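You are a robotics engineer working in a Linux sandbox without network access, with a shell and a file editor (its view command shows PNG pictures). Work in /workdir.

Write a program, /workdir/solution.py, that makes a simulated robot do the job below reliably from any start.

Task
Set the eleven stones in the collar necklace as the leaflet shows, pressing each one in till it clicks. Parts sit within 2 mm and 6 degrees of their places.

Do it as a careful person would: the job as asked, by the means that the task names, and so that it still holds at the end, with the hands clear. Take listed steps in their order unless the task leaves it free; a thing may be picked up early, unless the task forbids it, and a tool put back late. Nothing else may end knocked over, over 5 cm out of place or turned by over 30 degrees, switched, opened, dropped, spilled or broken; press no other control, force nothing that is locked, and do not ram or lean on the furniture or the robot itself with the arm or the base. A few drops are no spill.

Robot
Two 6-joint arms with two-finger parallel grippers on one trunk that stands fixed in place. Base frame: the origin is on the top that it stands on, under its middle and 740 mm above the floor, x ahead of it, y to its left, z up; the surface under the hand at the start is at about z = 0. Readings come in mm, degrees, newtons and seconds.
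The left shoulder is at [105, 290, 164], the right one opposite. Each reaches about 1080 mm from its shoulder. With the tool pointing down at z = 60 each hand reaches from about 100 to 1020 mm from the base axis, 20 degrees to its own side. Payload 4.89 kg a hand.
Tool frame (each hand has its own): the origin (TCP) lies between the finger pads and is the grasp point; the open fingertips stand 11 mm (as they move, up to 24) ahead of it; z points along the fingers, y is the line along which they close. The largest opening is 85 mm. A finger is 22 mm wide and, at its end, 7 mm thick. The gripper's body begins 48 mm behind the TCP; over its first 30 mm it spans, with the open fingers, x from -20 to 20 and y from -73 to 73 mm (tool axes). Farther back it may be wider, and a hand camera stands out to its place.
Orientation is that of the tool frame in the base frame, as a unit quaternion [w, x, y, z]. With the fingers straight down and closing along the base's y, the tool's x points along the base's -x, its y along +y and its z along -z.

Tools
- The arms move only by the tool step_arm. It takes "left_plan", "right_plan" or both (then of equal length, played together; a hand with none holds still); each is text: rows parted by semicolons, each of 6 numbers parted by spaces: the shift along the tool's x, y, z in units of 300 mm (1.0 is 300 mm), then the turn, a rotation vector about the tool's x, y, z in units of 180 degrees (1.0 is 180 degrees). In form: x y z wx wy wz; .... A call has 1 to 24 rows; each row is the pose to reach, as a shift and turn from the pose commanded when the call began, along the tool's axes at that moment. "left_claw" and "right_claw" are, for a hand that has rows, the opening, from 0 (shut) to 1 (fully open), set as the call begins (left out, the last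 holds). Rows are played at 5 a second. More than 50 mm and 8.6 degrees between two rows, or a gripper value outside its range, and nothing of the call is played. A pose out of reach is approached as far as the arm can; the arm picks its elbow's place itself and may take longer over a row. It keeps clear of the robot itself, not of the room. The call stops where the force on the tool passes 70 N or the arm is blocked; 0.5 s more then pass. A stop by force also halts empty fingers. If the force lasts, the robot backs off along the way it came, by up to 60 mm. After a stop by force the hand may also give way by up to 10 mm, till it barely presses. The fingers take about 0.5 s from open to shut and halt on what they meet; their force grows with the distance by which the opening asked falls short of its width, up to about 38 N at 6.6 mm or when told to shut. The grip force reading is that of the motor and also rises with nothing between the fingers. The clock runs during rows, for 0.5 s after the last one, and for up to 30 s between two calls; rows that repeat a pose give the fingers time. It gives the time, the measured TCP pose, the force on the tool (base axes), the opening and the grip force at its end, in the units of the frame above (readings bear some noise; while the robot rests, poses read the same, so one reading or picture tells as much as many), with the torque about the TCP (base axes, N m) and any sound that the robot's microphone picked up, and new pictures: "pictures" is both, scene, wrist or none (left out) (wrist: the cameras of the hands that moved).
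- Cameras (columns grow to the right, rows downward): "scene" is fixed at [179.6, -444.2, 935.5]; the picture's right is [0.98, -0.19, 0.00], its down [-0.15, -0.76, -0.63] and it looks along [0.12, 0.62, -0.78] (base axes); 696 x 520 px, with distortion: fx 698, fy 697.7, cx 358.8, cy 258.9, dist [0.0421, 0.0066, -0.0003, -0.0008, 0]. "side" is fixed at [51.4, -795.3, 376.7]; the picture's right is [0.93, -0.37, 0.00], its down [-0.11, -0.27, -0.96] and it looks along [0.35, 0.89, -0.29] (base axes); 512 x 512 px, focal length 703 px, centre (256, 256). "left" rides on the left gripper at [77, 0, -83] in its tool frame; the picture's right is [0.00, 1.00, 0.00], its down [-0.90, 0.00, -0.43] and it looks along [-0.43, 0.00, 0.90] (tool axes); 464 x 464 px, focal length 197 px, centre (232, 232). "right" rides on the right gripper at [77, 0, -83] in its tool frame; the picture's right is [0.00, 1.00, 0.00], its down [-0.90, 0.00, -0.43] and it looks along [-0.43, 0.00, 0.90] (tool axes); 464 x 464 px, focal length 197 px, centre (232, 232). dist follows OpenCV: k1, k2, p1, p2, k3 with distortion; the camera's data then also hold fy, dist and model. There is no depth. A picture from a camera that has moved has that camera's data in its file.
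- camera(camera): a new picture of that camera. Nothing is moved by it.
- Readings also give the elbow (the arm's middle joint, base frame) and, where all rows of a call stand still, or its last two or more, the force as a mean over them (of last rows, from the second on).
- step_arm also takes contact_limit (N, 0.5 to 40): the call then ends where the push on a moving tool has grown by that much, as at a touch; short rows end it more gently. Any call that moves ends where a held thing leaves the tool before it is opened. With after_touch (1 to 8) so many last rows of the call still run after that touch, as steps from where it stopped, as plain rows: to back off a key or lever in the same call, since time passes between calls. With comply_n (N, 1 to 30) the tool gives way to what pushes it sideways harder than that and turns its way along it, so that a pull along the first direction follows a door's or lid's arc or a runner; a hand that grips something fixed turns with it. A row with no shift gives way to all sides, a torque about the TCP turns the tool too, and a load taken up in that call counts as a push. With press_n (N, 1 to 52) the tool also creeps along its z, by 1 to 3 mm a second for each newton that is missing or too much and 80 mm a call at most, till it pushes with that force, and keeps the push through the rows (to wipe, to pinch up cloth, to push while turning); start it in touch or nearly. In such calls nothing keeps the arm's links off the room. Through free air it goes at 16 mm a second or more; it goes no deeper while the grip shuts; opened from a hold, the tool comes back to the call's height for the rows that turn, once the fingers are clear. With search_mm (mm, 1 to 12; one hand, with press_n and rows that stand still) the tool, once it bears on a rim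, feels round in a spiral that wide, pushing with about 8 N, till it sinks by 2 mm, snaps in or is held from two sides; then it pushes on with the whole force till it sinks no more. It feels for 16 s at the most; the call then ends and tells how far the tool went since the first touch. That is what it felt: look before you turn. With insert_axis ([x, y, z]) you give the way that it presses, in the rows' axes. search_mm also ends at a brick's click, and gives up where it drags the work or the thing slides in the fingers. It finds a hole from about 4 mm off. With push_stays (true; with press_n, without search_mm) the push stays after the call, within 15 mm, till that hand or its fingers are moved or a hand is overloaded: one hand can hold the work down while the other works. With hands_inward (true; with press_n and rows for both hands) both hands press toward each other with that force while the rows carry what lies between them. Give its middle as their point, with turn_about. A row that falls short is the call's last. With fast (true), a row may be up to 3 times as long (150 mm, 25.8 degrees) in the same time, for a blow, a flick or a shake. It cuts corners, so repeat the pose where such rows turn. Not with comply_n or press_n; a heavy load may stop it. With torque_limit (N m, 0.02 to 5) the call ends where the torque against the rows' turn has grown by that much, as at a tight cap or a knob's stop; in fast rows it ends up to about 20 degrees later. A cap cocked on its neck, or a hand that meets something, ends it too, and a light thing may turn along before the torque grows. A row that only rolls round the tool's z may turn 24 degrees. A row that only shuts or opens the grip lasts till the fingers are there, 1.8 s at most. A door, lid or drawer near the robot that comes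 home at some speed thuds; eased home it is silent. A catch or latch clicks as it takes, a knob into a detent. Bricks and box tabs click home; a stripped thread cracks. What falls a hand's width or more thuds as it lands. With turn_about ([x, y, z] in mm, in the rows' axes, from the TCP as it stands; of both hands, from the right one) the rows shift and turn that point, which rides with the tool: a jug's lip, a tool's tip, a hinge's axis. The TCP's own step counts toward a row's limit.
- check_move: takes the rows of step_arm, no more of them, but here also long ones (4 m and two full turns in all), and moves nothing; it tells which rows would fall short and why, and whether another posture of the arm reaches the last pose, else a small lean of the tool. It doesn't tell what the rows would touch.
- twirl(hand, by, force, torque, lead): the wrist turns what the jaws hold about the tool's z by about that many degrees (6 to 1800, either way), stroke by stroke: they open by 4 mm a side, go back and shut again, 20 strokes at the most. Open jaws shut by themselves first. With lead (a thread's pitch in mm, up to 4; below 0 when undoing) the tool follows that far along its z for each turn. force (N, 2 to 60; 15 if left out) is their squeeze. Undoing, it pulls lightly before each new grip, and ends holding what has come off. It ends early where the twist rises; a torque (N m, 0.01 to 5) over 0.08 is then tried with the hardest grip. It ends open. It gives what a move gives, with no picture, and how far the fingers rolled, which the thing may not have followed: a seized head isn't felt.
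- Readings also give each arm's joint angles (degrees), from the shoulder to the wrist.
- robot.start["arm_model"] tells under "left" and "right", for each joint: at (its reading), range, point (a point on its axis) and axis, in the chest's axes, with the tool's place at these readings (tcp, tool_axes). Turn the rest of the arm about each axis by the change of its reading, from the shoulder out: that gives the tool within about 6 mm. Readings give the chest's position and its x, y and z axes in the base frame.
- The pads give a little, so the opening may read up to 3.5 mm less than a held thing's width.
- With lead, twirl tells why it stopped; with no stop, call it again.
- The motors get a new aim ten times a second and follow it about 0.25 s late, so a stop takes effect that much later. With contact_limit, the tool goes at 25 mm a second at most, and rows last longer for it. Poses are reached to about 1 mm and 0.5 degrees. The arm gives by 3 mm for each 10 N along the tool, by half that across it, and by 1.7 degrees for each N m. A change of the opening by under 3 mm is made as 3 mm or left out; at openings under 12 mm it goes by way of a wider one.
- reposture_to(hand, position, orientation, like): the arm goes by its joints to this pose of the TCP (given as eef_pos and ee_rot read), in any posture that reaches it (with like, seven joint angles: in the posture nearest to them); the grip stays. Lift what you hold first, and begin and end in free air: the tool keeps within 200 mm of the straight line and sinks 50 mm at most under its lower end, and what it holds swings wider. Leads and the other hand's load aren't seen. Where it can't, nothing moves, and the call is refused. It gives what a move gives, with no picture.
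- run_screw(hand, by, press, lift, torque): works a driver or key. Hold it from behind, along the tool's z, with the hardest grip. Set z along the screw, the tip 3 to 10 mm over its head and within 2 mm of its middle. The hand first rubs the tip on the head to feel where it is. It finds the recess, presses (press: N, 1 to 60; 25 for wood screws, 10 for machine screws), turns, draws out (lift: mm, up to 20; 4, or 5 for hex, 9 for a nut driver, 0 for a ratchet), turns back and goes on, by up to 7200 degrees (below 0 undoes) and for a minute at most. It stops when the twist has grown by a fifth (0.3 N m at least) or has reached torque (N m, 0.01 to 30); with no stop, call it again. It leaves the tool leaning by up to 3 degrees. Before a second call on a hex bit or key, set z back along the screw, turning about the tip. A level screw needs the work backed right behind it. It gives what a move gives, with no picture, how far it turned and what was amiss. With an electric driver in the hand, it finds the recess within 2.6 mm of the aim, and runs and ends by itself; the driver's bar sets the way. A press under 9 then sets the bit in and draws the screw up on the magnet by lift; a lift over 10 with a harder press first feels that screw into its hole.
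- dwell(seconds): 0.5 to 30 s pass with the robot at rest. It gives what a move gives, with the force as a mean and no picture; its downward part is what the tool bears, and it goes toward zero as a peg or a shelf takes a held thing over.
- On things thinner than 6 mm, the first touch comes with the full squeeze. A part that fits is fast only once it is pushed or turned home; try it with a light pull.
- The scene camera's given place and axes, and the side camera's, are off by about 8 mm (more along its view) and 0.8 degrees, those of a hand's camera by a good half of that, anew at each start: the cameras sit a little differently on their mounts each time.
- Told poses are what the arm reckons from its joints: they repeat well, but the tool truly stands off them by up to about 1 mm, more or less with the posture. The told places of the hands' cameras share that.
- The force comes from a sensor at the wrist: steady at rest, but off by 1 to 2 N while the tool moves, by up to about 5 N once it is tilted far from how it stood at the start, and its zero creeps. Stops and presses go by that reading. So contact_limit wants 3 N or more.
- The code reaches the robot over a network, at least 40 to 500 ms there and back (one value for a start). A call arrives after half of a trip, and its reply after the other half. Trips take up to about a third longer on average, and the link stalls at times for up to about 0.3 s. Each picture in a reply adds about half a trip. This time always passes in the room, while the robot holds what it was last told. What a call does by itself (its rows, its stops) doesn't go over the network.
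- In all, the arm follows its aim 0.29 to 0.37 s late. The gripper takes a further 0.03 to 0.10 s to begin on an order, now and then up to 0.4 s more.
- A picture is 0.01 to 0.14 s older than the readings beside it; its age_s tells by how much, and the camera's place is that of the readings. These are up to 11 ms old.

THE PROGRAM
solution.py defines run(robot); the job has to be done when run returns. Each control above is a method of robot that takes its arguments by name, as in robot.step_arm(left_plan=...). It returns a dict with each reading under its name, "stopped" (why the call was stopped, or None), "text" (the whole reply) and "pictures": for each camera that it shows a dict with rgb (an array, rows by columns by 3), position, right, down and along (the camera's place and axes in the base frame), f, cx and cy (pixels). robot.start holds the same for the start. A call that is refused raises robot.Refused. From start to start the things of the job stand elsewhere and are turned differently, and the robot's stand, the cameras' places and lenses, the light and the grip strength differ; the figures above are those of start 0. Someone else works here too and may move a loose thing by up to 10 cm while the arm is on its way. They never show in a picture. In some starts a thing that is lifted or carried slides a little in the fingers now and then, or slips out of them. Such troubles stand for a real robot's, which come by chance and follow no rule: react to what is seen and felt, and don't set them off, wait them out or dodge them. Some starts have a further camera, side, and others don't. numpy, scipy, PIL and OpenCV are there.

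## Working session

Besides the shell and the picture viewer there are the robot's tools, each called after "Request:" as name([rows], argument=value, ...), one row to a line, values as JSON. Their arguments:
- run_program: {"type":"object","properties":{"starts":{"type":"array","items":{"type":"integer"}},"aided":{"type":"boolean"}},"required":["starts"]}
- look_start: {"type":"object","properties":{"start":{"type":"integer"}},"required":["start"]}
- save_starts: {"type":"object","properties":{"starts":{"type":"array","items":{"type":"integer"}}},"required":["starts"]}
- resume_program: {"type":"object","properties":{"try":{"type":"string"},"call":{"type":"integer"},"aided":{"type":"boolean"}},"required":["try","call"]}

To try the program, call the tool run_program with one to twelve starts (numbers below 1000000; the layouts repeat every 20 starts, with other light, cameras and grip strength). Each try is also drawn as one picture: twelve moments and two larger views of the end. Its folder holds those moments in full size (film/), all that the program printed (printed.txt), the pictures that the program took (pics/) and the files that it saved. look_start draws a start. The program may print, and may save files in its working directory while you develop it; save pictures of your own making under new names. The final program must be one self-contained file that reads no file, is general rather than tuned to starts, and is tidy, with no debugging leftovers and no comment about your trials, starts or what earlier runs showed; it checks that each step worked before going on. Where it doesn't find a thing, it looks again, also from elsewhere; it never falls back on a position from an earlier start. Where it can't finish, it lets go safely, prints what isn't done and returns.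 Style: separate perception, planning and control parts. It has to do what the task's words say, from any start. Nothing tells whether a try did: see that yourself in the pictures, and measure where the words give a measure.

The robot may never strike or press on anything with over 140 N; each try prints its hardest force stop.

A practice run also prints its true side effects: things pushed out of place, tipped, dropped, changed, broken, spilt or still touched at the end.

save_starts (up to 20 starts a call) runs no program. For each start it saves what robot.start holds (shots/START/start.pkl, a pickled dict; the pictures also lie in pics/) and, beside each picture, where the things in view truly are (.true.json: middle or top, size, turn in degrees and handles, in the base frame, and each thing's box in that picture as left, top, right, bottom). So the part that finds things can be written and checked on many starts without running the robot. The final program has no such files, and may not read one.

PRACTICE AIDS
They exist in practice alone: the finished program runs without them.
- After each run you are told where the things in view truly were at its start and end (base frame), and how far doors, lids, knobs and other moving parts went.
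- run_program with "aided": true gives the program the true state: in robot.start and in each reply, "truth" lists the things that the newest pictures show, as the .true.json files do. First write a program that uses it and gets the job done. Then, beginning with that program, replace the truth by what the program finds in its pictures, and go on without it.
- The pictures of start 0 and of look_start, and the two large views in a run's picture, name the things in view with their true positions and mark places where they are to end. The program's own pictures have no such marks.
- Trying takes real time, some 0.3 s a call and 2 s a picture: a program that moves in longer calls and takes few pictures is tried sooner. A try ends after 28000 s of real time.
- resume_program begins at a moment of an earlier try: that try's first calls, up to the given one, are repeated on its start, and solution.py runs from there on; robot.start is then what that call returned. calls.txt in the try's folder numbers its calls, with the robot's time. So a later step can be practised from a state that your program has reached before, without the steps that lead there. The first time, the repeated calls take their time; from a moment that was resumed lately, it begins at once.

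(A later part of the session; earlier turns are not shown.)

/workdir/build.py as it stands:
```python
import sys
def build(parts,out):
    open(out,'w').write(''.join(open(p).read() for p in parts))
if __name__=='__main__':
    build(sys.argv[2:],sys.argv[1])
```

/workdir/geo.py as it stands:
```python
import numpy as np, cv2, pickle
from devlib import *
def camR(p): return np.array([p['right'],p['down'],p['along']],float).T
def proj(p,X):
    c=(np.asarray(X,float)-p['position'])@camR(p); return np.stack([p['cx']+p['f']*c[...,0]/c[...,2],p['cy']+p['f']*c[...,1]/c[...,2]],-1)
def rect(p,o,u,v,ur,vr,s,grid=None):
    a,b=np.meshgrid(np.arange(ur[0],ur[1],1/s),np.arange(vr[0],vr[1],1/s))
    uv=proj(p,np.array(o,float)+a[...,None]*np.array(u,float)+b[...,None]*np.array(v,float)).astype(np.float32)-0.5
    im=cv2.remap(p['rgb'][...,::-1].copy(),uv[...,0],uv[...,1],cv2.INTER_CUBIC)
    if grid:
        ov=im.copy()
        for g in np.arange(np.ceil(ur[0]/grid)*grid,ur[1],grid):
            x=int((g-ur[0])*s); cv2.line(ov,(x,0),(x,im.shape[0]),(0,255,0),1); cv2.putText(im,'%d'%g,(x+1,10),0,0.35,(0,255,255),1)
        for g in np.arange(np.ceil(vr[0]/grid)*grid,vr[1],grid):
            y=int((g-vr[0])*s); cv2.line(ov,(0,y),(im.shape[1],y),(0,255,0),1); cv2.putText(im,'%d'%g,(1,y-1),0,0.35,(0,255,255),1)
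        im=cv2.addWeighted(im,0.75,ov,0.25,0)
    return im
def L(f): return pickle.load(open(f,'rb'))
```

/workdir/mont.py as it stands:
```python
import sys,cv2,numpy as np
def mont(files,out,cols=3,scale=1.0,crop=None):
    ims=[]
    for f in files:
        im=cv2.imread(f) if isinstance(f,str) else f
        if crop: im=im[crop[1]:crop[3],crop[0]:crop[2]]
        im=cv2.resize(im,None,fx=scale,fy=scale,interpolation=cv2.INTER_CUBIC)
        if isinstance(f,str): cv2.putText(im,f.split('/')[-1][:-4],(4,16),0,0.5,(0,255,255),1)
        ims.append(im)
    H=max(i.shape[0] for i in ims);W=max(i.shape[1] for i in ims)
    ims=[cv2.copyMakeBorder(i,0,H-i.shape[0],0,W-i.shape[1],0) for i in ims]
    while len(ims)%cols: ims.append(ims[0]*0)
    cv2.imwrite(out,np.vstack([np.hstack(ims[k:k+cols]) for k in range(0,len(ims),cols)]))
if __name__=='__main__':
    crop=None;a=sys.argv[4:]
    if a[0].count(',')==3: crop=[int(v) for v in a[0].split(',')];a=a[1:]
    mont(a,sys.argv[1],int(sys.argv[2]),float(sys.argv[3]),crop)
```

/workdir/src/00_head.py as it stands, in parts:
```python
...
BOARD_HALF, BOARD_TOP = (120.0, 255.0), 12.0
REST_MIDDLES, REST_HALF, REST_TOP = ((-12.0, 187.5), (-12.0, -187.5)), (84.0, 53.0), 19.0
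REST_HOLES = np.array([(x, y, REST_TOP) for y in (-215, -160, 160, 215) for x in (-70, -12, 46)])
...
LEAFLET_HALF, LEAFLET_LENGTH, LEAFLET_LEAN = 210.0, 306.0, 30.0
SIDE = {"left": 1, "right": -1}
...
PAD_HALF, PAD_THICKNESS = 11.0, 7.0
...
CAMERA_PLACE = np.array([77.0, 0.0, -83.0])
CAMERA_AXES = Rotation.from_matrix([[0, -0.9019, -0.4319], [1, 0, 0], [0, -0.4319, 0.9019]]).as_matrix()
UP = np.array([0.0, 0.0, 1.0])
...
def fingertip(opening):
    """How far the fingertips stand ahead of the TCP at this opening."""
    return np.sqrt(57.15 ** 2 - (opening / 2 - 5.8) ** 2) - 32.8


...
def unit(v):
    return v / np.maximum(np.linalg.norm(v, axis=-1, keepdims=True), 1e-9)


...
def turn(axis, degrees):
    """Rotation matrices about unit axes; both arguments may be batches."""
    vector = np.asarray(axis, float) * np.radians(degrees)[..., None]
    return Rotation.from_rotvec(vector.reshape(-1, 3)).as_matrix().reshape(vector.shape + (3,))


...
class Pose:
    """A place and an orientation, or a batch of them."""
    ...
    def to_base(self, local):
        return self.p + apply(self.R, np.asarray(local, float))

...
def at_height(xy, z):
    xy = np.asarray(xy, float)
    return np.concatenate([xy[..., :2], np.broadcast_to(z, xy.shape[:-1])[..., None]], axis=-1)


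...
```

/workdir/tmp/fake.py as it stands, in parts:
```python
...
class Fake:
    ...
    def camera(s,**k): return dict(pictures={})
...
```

```bash
cd /workdir && cat > ds.py <<'E'
import pickle,glob,numpy as np,cv2
from mont import mont
def load():
    D={}
    for f in sorted(glob.glob('/workdir/runs/009_*/data.pkl')+glob.glob('/workdir/runs/010_*/data.pkl')):
        D[int(f.split('start')[1].split('/')[0])]=pickle.load(open(f,'rb'))
    return dict(sorted(D.items()))
def lab(im,t):
    im=np.ascontiguousarray(im); cv2.putText(im,str(t),(3,14),0,0.5,(0,255,255),1); return im
E
python3 - <<'E'
from ds import *
D=load()
print(D[0]['views'][0]['pic'].keys(),{k:v for k,v in D[0]['views'][5]['pic'].items() if k!='rgb'},D[0]['views'][5]['pos'],D[0]['views'][5]['rot'])
print([ (k,[v['pic']['f'] for v in d['views'][:2]]) for k,d in D.items()])
mont([lab(d['views'][1]['pic']['rgb'][:380,:,::-1],k) for k,d in D.items()],'tmp/m.png',4,0.9)
E
```

```text
dict_keys(['position', 'right', 'down', 'along', 'f', 'cx', 'cy', 'age_s', 'rgb']) {'position': array([225.5,  67.2, 234.1]), 'right': array([-6.443e-01,  7.648e-01, -2.000e-04]), 'down': array([0.7513, 0.633 , 0.1868]), 'along': array([ 0.143 ,  0.1202, -0.9824]), 'f': 197.4, 'cx': 232.0, 'cy': 232.0, 'age_s': 0.033} [266.7, 101.2, 134.2] [-0.121, -0.34, 0.932, -0.044]
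[(0, [197.4, 197.4]), (1, [197.4, 197.4]), (2, [197.4, 197.4]), (3, [197.4, 197.4]), (5, [197.4, 197.4]), (7, [197.4, 197.4]), (8, [197.4, 197.4]), (9, [197.4, 197.4]), (10, [197.4, 197.4]), (12, [197.4, 197.4]), (13, [197.4, 197.4]), (14, [197.4, 197.4]), (15, [197.4, 197.4]), (16, [197.4, 197.4]), (19, [197.4, 197.4]), (37, [197.4, 197.4])]
```

View /workdir/tmp/m.png

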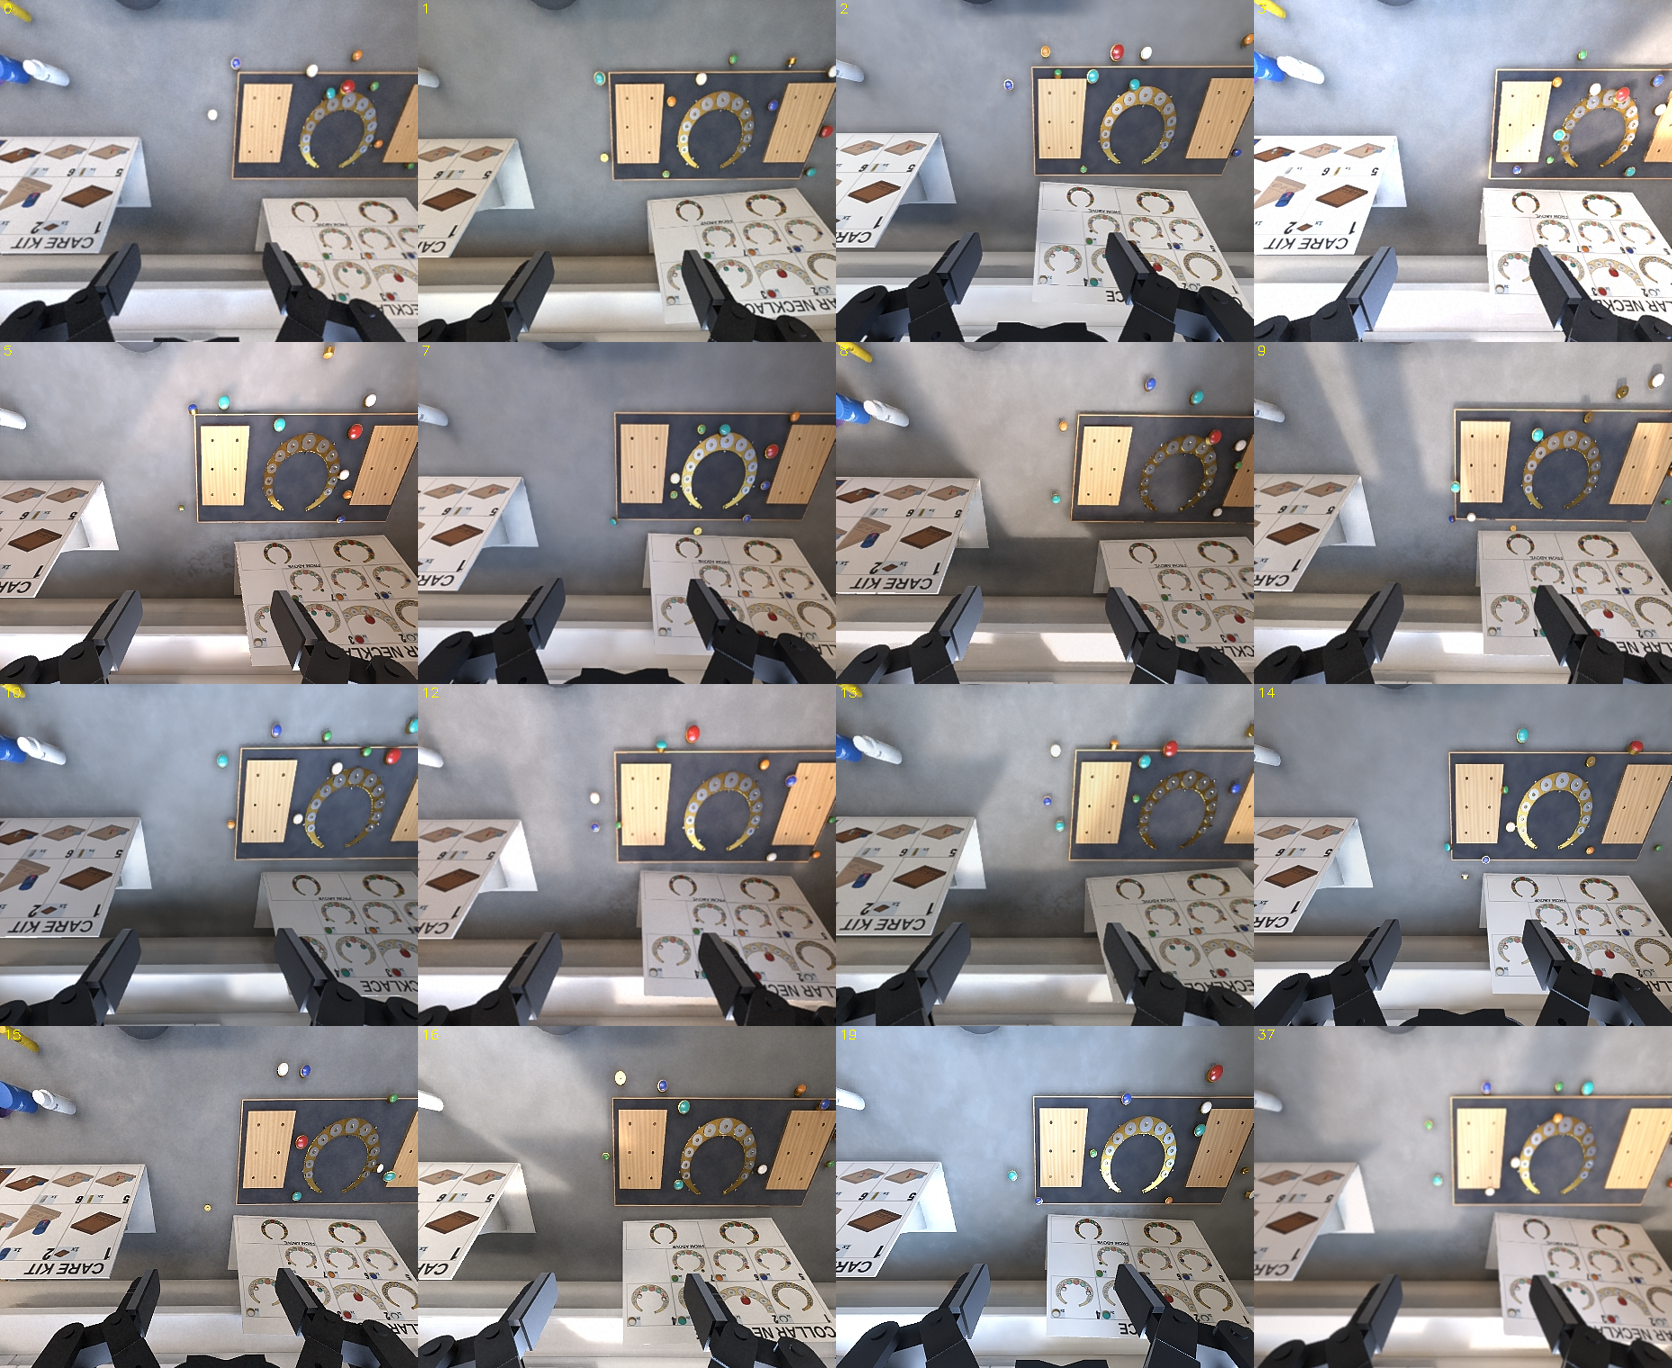

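```bash
cd /workdir && python3 - <<'E'
from ds import *
from geo import proj
D=load(); ims=[]
for k,d in D.items():
    ST=[t for t in d['truth'] if 'stone' in t['name']]
    for v in d['views']:
        if v['tag'].startswith('stone'):
            t=ST[int(v['tag'][5:])]
            if t['tilt']<36: continue
            uv=proj(v['pic'],t['centre']).round().astype(int)
            im=cv2.copyMakeBorder(v['pic']['rgb'][...,::-1],50,50,50,50,0)[uv[1]+50-34:uv[1]+50+34,uv[0]+50-34:uv[0]+50+34]
            ims.append(lab(cv2.resize(im,None,fx=2,fy=2,interpolation=cv2.INTER_CUBIC),'%d %s %d'%(k,t['name'][:3],t['tilt'])))
mont(ims,'tmp/m.png',12,1)
E
```

```text
(no output)
```

View /workdir/tmp/m.png

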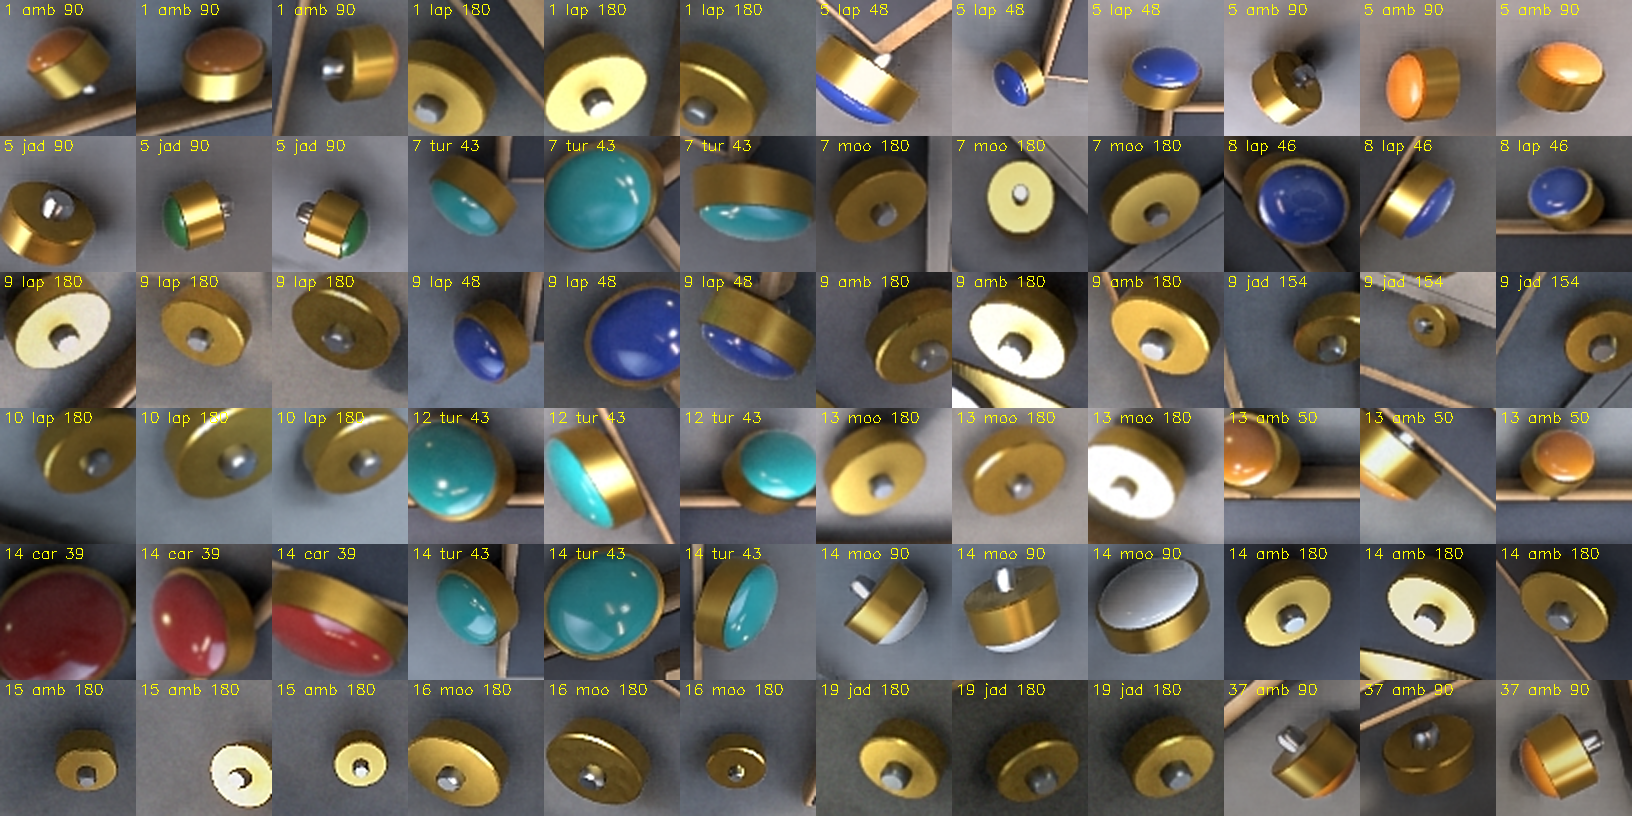

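```bash
cd /workdir && cat > src/10_views.py <<'E'


# ======================================================================================
# Perception: pictures, the board and the cameras
# ======================================================================================


def sample(image, pixels):
    """The image's values at a batch of pixel places; 0 outside it."""
    flat = pixels.reshape(-1, 2).astype(np.float32)
    padded = np.resize(flat, (-(-len(flat) // 1024), 1024, 2))
    values = cv2.remap(image, padded, None, cv2.INTER_LINEAR)
    return values.reshape(-1, *image.shape[2:])[:len(flat)].reshape(pixels.shape[:-1] + image.shape[2:])


def grid(xs, ys, z):
    return at_height(np.stack(np.meshgrid(xs, ys, indexing="ij"), axis=-1), z)


class View:
    """A picture of a hand's camera, with the place that it was taken from."""

    def __init__(self, picture, tcp, opening, mount):
        self.rgb = picture["rgb"].astype(np.float32)
        self.f, self.centre = picture["f"], np.array([picture["cx"], picture["cy"]]) - 0.5
        told = Rotation.from_matrix(np.column_stack([picture["right"], picture["down"], picture["along"]]))
        self.tool = Pose(np.array(tcp, float), told.as_matrix() @ CAMERA_AXES.T)
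        self.opening = opening
        self.set_mount(mount)

    def set_mount(self, mount):
        """The mount is the camera's pose in the tool's frame."""
        self.camera = Pose(self.tool.to_base(mount.p), self.tool.R @ mount.R)

    def project(self, points):
        local = (points - self.camera.p) @ self.camera.R
        return self.centre + self.f * local[..., :2] / np.maximum(local[..., 2:], 1.0)

    def paint(self, image, points, value, wider=0):
        """Fills the outline of a convex body in an image."""
        hull = cv2.convexHull(np.round(self.project(points).reshape(-1, 2) * 8).astype(np.int32))
        cv2.fillConvexPoly(image, hull, value, shift=3)
        if wider:
            cv2.polylines(image, [hull], True, value, 2 * wider, shift=3)

    def unhidden(self, wider=4):
        """1 where the picture shows the scene, 0 where it shows the hand."""
        mask = np.zeros(self.rgb.shape[:2], np.float32)
        mask[2:int(0.78 * len(mask)), 2:-2] = 1
        tip, inner = fingertip(self.opening), self.opening / 2
        pad = list(product((-PAD_HALF, PAD_HALF), (inner, inner + 14), (tip, tip - 40)))
        links = list(product((-18, 18), (inner - 3, inner + 20), [tip - 34])) + list(product((-20, 20), (8, 75), [-62]))
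        for side, part in product((1, -1), (pad, links)):
            self.paint(mask, self.tool.to_base(np.array(part) * (1, side, 1)), 0, wider)
        return mask


def warmth(rgb):
    """How much redder than blue a colour is, from -1 to 1."""
    return (rgb[..., 0] - rgb[..., 2]) / (rgb[..., 0] + rgb[..., 2] + 20)


def find_board(views):
    """The board's pose to within some mm: two bright wooden rests with dark felt round them."""
    step = 4.0
    xs, ys = np.arange(0, 720, step), np.arange(-620, 620, step)
    total = np.zeros((2, len(xs), len(ys)), np.float32)
    for view in views:
        pixels = view.project(grid(xs, ys, REST_TOP))
        seen, rgb = sample(view.unhidden(20), pixels), sample(view.rgb, pixels)
        total += seen * np.stack([4 * warmth(rgb) + np.log(rgb[..., 0] + 10), np.ones_like(seen)])
    woodiness = np.where(total[1] > 0.5, total[0] / np.maximum(total[1], 0.5), total[0].sum() / total[1].sum())
    around = grid(np.arange(-220, 221, step), np.arange(-300, 301, step), REST_TOP)
    best = (-1.0, None)
    for yaw in np.arange(-30.0, 30.1, 2.0):
        local = around @ turn(UP, yaw)
        off_rest = np.minimum(*(np.max(np.abs(local[..., :2] - m) - REST_HALF, axis=-1) for m in REST_MIDDLES))
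        pattern = (off_rest < 0).astype(np.float32)
        match = cv2.matchTemplate(woodiness.astype(np.float32), pattern, cv2.TM_CCOEFF_NORMED,
                                  mask=(off_rest < 14).astype(np.float32))
        i, j = np.unravel_index(np.nanargmax(np.where(np.isfinite(match), match, -1)), match.shape)
        if match[i, j] > best[0]:
            best = (match[i, j], Pose.flat(xs[i] + 220, ys[j] + 300, yaw))
    return best[1] if best[0] > 0.5 else None


def find_hole(view, seen, guess, window):
    """The pixel at which a rest's hole appears, near where it should be, or None."""
    step = 0.4
    offsets = np.arange(-window - 9, window + 9, step)
    places = guess + grid(offsets, offsets, 0.0)
    pixels = view.project(places)
    red = sample(view.rgb[..., 0], pixels)
    darkness = 1 - cv2.GaussianBlur(red, (0, 0), 1.5 / step) / (cv2.GaussianBlur(red, (0, 0), 5 / step) + 1)
    darkness *= ndimage.minimum_filter(sample(seen, pixels), 40, mode="constant") > 0.9
    peaks = np.argwhere((darkness == ndimage.maximum_filter(darkness, 15)) & (darkness > 0.1))
    for peak in sorted(map(tuple, peaks), key=lambda peak: -darkness[peak])[:6]:
        distance = np.linalg.norm(places - places[peak], axis=-1)
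        ring = red[(distance > 5.5) & (distance < 8)]
        wood = np.median(ring)
        if ring.min() > 0.72 * wood and ring.max() < 1.3 * wood and red[distance < 2.5].mean() < 0.8 * wood:
            weight = np.clip((0.88 * wood - red) / (0.25 * wood), 0, 1) * (distance < 5.2)
            return view.project(np.tensordot(weight, places, 2) / weight.sum())
    return None


def calibrate(views, board):
    """A camera's mount and the board's pose, from the rests' holes in the camera's views; or None."""
    spread = np.array([6.0] * 3 + [0.01] * 3 + [30.0, 30.0, 5.0, 1.0])

    def model(q):
        mount = Pose(CAMERA_PLACE + q[:3], CAMERA_AXES @ Rotation.from_rotvec(q[3:6]).as_matrix())
        for view in views:
            view.set_mount(mount)
        return mount, Pose.flat(board.p[0] + q[6], board.p[1] + q[7], board.yaw + q[8], q[9])

    def misses(q):
        holes = model(q)[1].to_base(REST_HOLES)
        return np.concatenate([view.project(holes[i]) - pixel for view, i, pixel in found] + [0.2 * q / spread])

    q = np.zeros(10)
    for window, margin, scale in ((20, 20, 2.0), (5, 4, 0.25)):
        holes, found = model(q)[1].to_base(REST_HOLES), []
        for view in views:
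            seen = view.unhidden(margin)
            for i in np.flatnonzero(np.linalg.norm(holes - view.camera.p, axis=1) < 330):
                pixel = find_hole(view, seen, holes[i], window)
                if pixel is not None:
                    found.append((view, i, pixel))
        if len(found) < 16:
            return None
        for loss in ("soft_l1", "cauchy"):
            q = optimize.least_squares(misses, q, x_scale=spread, loss=loss, f_scale=scale).x
    global DBG; DBG=(len(found),np.median(np.abs(misses(q)[:-10])),np.abs(misses(q)[:-10]).max(),q)
    return model(q) if np.median(np.abs(misses(q)[:-10])) < 0.5 else None


def edge_strength(view, seen, starts, ends, count):
    """How sharply the picture changes across straight lines, at points along them."""
    share = np.linspace(0.03, 0.97, count)[:, None]
    points = starts[..., None, :] + share * (ends - starts)[..., None, :]
    pixels = view.project(points)
    along = unit(view.project(points + 0.01 * (ends - starts)[..., None, :]) - pixels)
    across = 1.5 * along[..., ::-1] * (1, -1)
    brightness = cv2.GaussianBlur(np.log(view.rgb.mean(axis=-1) + 10), (0, 0), 0.8)
    step = sample(brightness, pixels + across) - sample(brightness, pixels - across)
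    return np.clip(step, -0.15, 0.15) * (sample(seen, pixels) > 0.99)


def find_leaflet(views, board):
    """The pose of the leaflet, which leans back behind the board, from the edges of its sheet."""
    masks = [view.unhidden(6) for view in views]

    def poses(table):
        R = turn(UP, board.yaw + table[:, 2]) @ turn([0, 1, 0], LEAFLET_LEAN)
        return Pose(board.to_base(at_height(table[:, :2], 0.0)), R)

    def fit(table, edges):
        sheet, score = poses(table), 0.0
        for (a, b), (view, seen) in product(edges, zip(views, masks)):
            steps = edge_strength(view, seen, sheet.to_base(a), sheet.to_base(b), 24)
            score += np.abs(steps.reshape(len(table), 3, 8).sum(axis=2)).sum(axis=1)
        return score

    corners = [(0, y, z) for y, z in ((-LEAFLET_HALF, LEAFLET_LENGTH), (-LEAFLET_HALF, 0),
                                      (LEAFLET_HALF, 0), (LEAFLET_HALF, LEAFLET_LENGTH))]
    edges = list(zip(corners, corners[1:]))
    feet = np.array(list(product(np.arange(BOARD_HALF[0] + 4, 260, 1.5), [0.0], np.arange(-12, 12.1, 0.4))))
    score = fit(feet, edges[1:2]).reshape(-1, 61)
    peaks = np.flatnonzero(score == ndimage.maximum_filter(score, 5))
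    feet = feet[peaks[np.argsort(-score.ravel()[peaks])[:8]]]
    slide = np.arange(-200, 200, 2.0)
    table = np.concatenate([np.column_stack([x - slide * np.tan(np.radians(yaw)), slide, yaw + 0 * slide])
                            for x, _, yaw in feet])
    return poses(table)[np.argmax(fit(table, edges))]
E
cat > t1.py <<'E'
import build; build.build(['src/00_head.py','src/10_views.py','src/20_planning.py'],'lib.py')
import lib; from lib import *
from ds import *
import time
np.set_printoptions(precision=2,suppress=True,linewidth=200)
D=load(); NOM=Pose(CAMERA_PLACE,CAMERA_AXES); out={}
for k,d in D.items():
    t0=time.time()
    V=[(v,View(v['pic'],v['pos'],v['width'],NOM)) for v in d['views'] if v['cam']!='scene']
    b=find_board([w for v,w in V if v['tag']=='park'])
    T=d['truth']; tb=[t for t in T if 'board' in t['name']][0]['centre']; l=[t for t in T if 'leaflet' in t['name']][0]
    s='%2d %s %.0f'%(k,b.p[:2]-tb[:2],b.yaw); M={}; B={}
    for h in SIDE:
        m,bb=calibrate([w for v,w in V if v['tag']=='survey' and v['hand']==h],b); M[h]=m; B[h]=bb
        for v,w in V:
            if v['hand']==h: w.set_mount(m)
        s+=' | n%d %.2f %.1f m%s b%s %.2f'%(*lib.DBG[:3],lib.DBG[3][:3].round(1),bb.p-[*tb[:2],0],bb.yaw)
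    t1=time.time()
    lf=find_leaflet([w for v,w in V if v['tag'] in('park','survey')],bb)
    print(s,'| leaf',(lf.p[:2]-l['centre'][:2]).round(0),round(np.degrees(np.arctan2(-lf.R[0,1],lf.R[1,1]))-l['yaw']-90,1),'%.1f %.1f'%(t1-t0,time.time()-t1))
    out[k]=dict(M={h:(m.p,m.R) for h,m in M.items()},B={h:(m.p,m.R) for h,m in B.items()},leaf=(lf.p,lf.R))
pickle.dump(out,open('tmp/cal.pkl','wb'))
E
python3 t1.py
```

```text
 0 [5. 1.] 0 | n32 0.09 0.4 m[ 2.2 -3.8 -4. ] b[ 0.59 -0.18 -0.54] 0.02 | n32 0.08 0.3 m[ 2.3  4.2 -3.8] b[0.56 0.25 0.25] 0.01 | leaf [-92.  -5.] 0.0 0.8 0.7
 1 [ 5. -7.] 0 | n32 0.06 0.2 m[-1.6 -1.   3.2] b[ 0.42 -0.34  0.07] 0.04 | n32 0.09 0.2 m[3.3 5.9 2.7] b[-0.3   0.19  0.28] 0.15 | leaf [-97.  -8.] -0.1 0.8 0.7
 2 [1. 1.] 0 | n32 0.06 0.4 m[ 2.4  0.8 -0.3] b[-0.02  0.01 -0.35] 0.06 | n32 0.07 0.3 m[-4.1  1.  -4.4] b[ 0.72 -0.48  0.36] 0.05 | leaf [-92.   5.] 0.9 0.7 0.6
 3 [1. 1.] 0 | n32 0.10 0.6 m[-1.9 -5.4  5.4] b[ 0.62 -0.03  0.33] 0.12 | n32 0.08 0.4 m[-1.1 -0.7  5.4] b[ 0.27 -0.21 -0.01] -0.02 | leaf [-90.   3.] 0.4 0.7 0.7
 5 [1. 1.] 0 | n32 0.10 0.9 m[ 3.2  0.1 -0.5] b[-0.1  -0.16 -0.17] 0.10 | n32 0.06 0.2 m[1.6 2.6 2.7] b[0.36 0.54 0.59] -0.03 | leaf [-91.  -8.] -0.2 0.7 0.7
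 7 [1. 1.] 0 | n31 0.08 0.3 m[ 1.8 -0.5 -7.4] b[0.08 0.14 0.64] -0.02 | n32 0.05 0.3 m[-1.1  0.4 -4.8] b[-0.42 -0.07 -0.39] 0.06 | leaf [-91.   3.] 0.1 0.7 0.6
 8 [1. 1.] 0 | n32 0.11 0.5 m[ 1.2  2.6 -4.4] b[-1.03 -0.43 -0.35] -0.00 | n32 0.11 0.7 m[ 3.2 -0.8 -2.3] b[-0.07  0.1   0.4 ] 0.06 | leaf [-95.  -6.] 0.5 0.7 0.7
 9 [1. 9.] 0 | n32 0.06 0.5 m[-3.   0.5 -5.5] b[-0.09  0.88  0.29] -0.07 | n31 0.12 1.9 m[-2.4 -3.8  4.5] b[ 1.48 -0.02 -0.48] 0.12 | leaf [-93.   2.] 0.1 0.7 0.7
10 [-11.  -3.] 0 | n31 0.07 0.3 m[-6.6  2.2  9.1] b[-0.11  0.05 -0.16] -0.07 | n32 0.08 0.2 m[-1.9  0.7  7.6] b[-0.14 -0.33 -0.11] 0.07 | leaf [-91.  -4.] -0.3 0.7 0.7
12 [-3.  5.] 0 | n31 0.06 0.3 m[-4.7  2.8  2.1] b[ 0.59 -0.17  0.56] -0.04 | n31 0.07 0.4 m[-1.9 -1.6  8.5] b[-0.13  0.03  0.12] 0.02 | leaf [-90.   7.] -0.4 0.8 0.7
13 [-3. -7.] 0 | n31 0.11 0.6 m[-0.8  3.8  0.9] b[ 0.7  -0.05  0.76] 0.08 | n32 0.05 0.3 m[-5.7  4.7  4.4] b[ 0.37  0.26 -0.17] -0.03 | leaf [-91.  -8.] 0.4 0.7 0.7
14 [1. 1.] 0 | n32 0.08 0.4 m[ 4.1  2.4 -0.3] b[-0.26  0.32 -0.01] 0.01 | n32 0.06 0.2 m[-1.1  0.8 -5.4] b[0.44 0.36 0.15] -0.02 | leaf [-92.   2.] 0.2 0.7 0.7
15 [5. 5.] 0 | n32 0.06 0.3 m[2.7 1.  1.5] b[-0.46  0.48 -0.58] -0.09 | n31 0.04 0.3 m[ 7.  -6.3 -8.4] b[ 0.22  0.15 -0.18] -0.01 | leaf [-98.   5.] 0.2 0.7 0.7
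16 [ 5. -3.] 0 | n32 0.09 0.6 m[-5.6  1.5  3.8] b[1.22 0.07 0.02] 0.08 | n32 0.06 0.4 m[2.1 4.1 1.1] b[0.51 0.04 0.18] 0.02 | leaf [-90.  -1.] -0.4 0.8 0.7
19 [1. 5.] 0 | n32 0.05 0.3 m[ 2.4 -3.7  0.7] b[ 0.35  0.47 -0.12] -0.02 | n31 0.07 0.3 m[-2.7 -6.  -2.6] b[0.48 0.13 0.33] 0.00 | leaf [-91.   8.] 0.2 0.7 0.7
37 [5. 5.] 0 | n32 0.06 0.5 m[ 2.1 -2.3 -4. ] b[0.82 0.47 0.4 ] 0.06 | n32 0.07 0.3 m[ 3.6 -2.   2.4] b[-0.23  0.03  0.09] 0.01 | leaf [-97.   8.] 0.2 0.7 0.7
```

```bash
cd /workdir && cat >> ds.py <<'E'
def views(lib,d,cal):
    return [(v,lib.View(v['pic'],v['pos'],v['width'],lib.Pose(*cal['M'][v['hand']]))) for v in d['views'] if v['cam']!='scene']
E
python3 - <<'E'
import lib; from lib import *
from ds import *
D=load(); C=pickle.load(open('tmp/cal.pkl','rb')); ims=[]
for k in (0,1,3,7,9,15):
    d=D[k]; l=[t for t in d['truth'] if 'leaflet' in t['name']][0]
    R=turn(UP,l['yaw']+90.); o=np.array([*l['centre'][:2],0])+R@[-96.5,0,0]
    for v,w in views(lib,d,C[k]):
        if v['tag']=='survey' and v['hand']=='right' and w.camera.p[0]>290:
            P=o+grid(np.arange(-40,40,.5),np.arange(-240,-40,.5),0.)@R.T
            im=sample(w.rgb,w.project(P))[...,::-1].astype(np.uint8).copy()
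            if im.mean()>40:
                im[80,::8]=(0,0,255); im[::8,60]=(0,0,255); ims.append(lab(im,k))
mont(ims[:20],'tmp/m.png',4,1)
ims=[]
for k,d in D.items():
    lf=Pose(*C[k]['leaf']); best=[]
    P=lf.to_base(np.stack(np.broadcast_arrays(0.,np.arange(210,-210,-1.05)[None],np.arange(306,0,-1.05)[:,None]),-1))
    tot=0;n=0
    for v,w in views(lib,d,C[k])[:2]:
        px=w.project(P); s=sample(w.unhidden(2),px)[...,None]*(1/np.linalg.norm(P-w.camera.p,axis=-1,keepdims=True)*400)**8; tot=tot+s*sample(w.rgb,px); n=n+s
    ims.append(lab((tot/(n+1e-6))[...,::-1].astype(np.uint8),k))
mont(ims,'tmp/m2.png',4,1)
E
```

```text
(no output)
```

View /workdir/tmp/m.png

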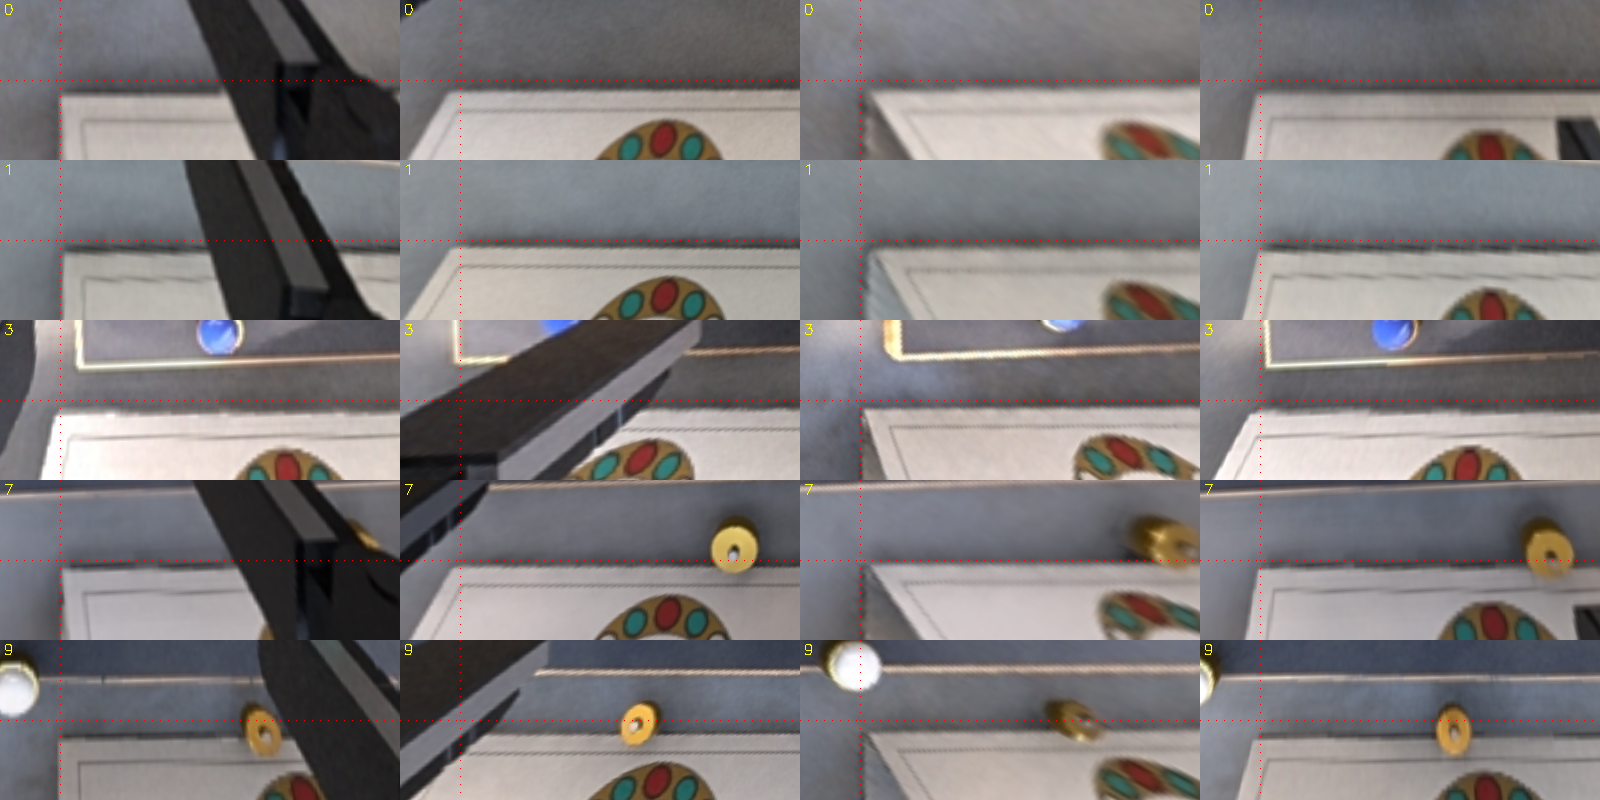

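View /workdir/tmp/m2.png

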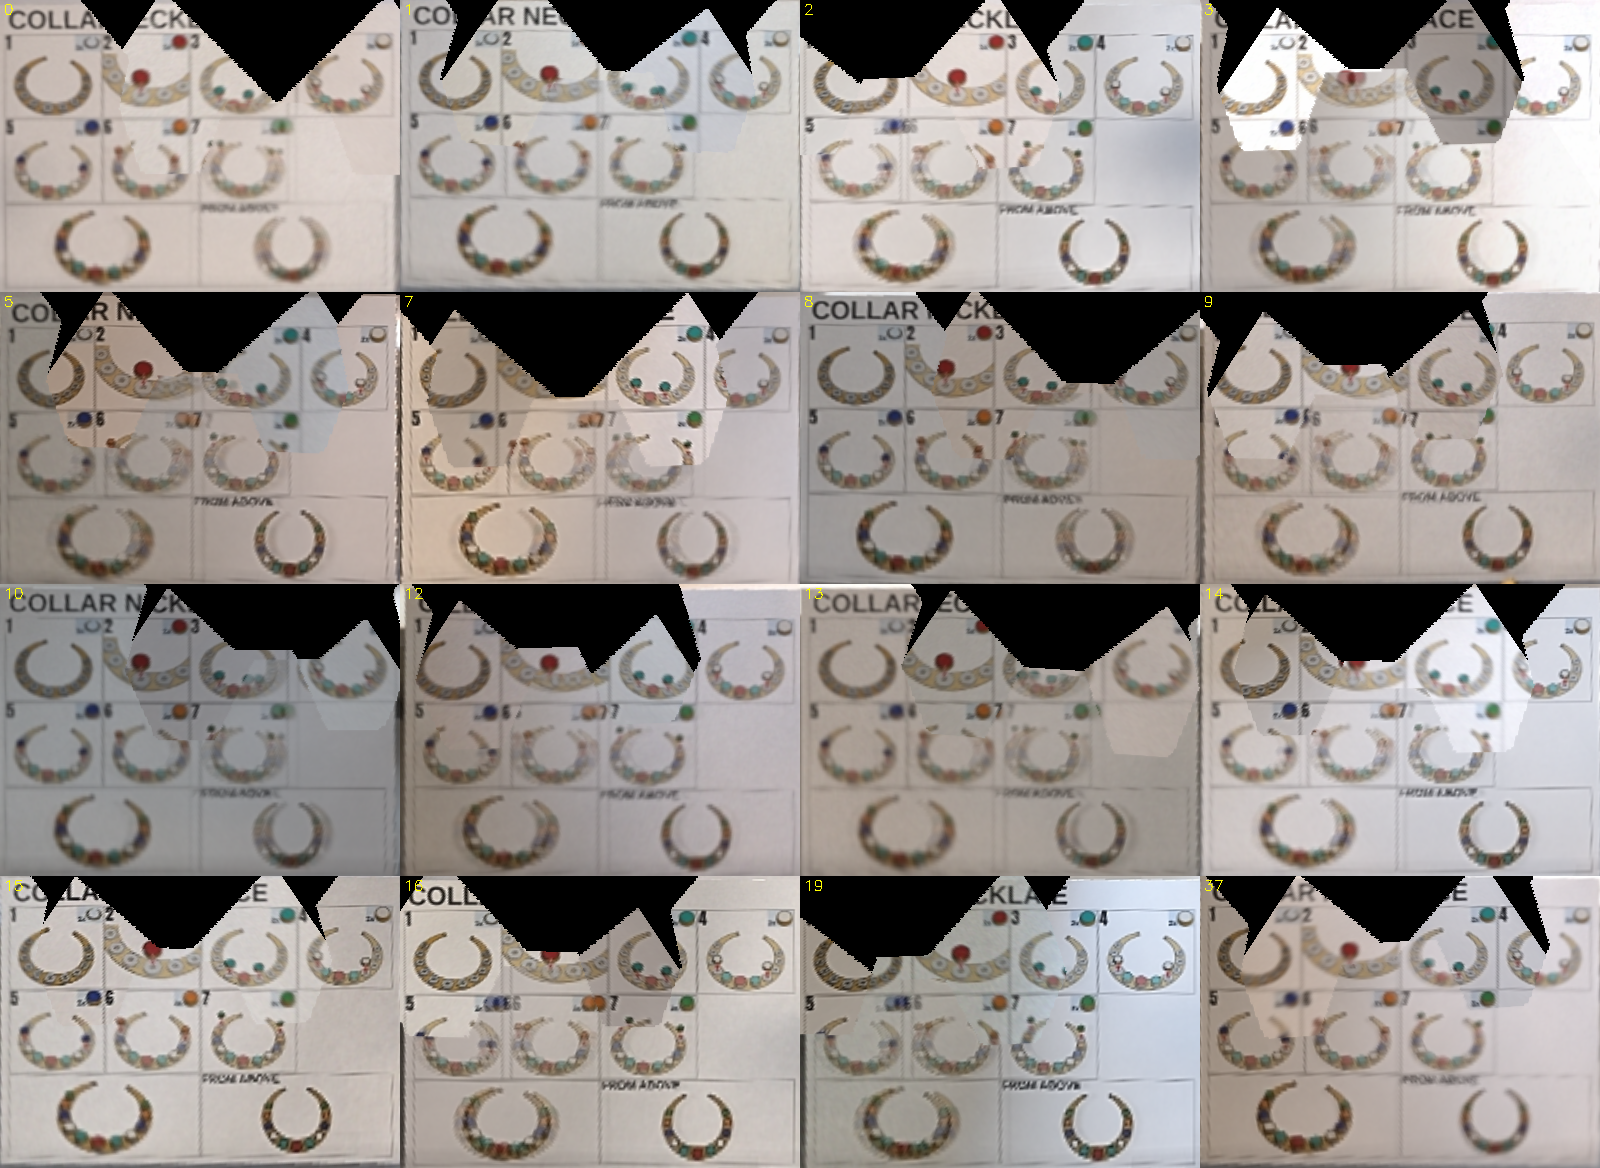

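```bash
cd /workdir && python3 - <<'E'
import lib; from lib import *
from ds import *
D=load(); C=pickle.load(open('tmp/cal.pkl','rb'))
tab=np.array(list(product(np.arange(-96,-86,1.),np.arange(24,33,.5),np.arange(205,215,1.))))
tot=np.zeros(len(tab))
for k,d in D.items():
    l=[t for t in d['truth'] if 'leaflet' in t['name']][0]
    R=turn(UP,l['yaw']+90.); o=np.array([*l['centre'][:2],0])+tab[:,:1]*R[:,0]
    sh=Pose(o,R@turn([0,1,0],tab[:,1])); z=0*tab[:,0]
    c=[np.stack([z,s*tab[:,2],z+h],-1) for s,h in((-1,290),(-1,0),(1,0),(1,290))]
    sc=0
    for v,w in views(lib,d,C[k]):
        if v['tag'] in('survey','park'):
            m=w.unhidden(6)
            for a,b in zip(c,c[1:]): sc=sc+np.abs(edge_strength(w,m,sh.to_base(a),sh.to_base(b),24).reshape(-1,3,8).sum(2)).sum(1)
    tot+=sc; print(k,tab[sc.argmax()],l['size'],end='; ')
print(tab[tot.argmax()])
E
```

```text
0 [-93.   27.5 211. ] [420.0, 193.0, 265.0]; 1 [-92.  25. 212.] [420.0, 193.0, 265.0]; 2 [-92.  28. 210.] [420.0, 193.0, 265.0]; 3 [-93.  26. 212.] [420.0, 193.0, 265.0]; 5 [-94.   25.5 211. ] [420.0, 193.0, 265.0]; 7 [-92.   26.5 209. ] [420.0, 193.0, 265.0]; 8 [-95.  28. 211.] [420.0, 193.0, 265.0]; 9 [-94.   27.5 211. ] [420.0, 193.0, 265.0]; 10 [-93.  26. 210.] [420.0, 193.0, 265.0]; 12 [-92.   26.5 210. ] [420.0, 193.0, 265.0]; 13 [-92.  26. 210.] [420.0, 193.0, 265.0]; 14 [-92.  26. 211.] [420.0, 193.0, 265.0]; 15 [-92.   26.5 211. ] [420.0, 193.0, 265.0]; 16 [-90.  28. 209.] [420.0, 193.0, 265.0]; 19 [-91.  27. 209.] [420.0, 193.0, 265.0]; 37 [-92.   27.5 212. ] [420.0, 193.0, 265.0]; [-92.  27. 211.]
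```

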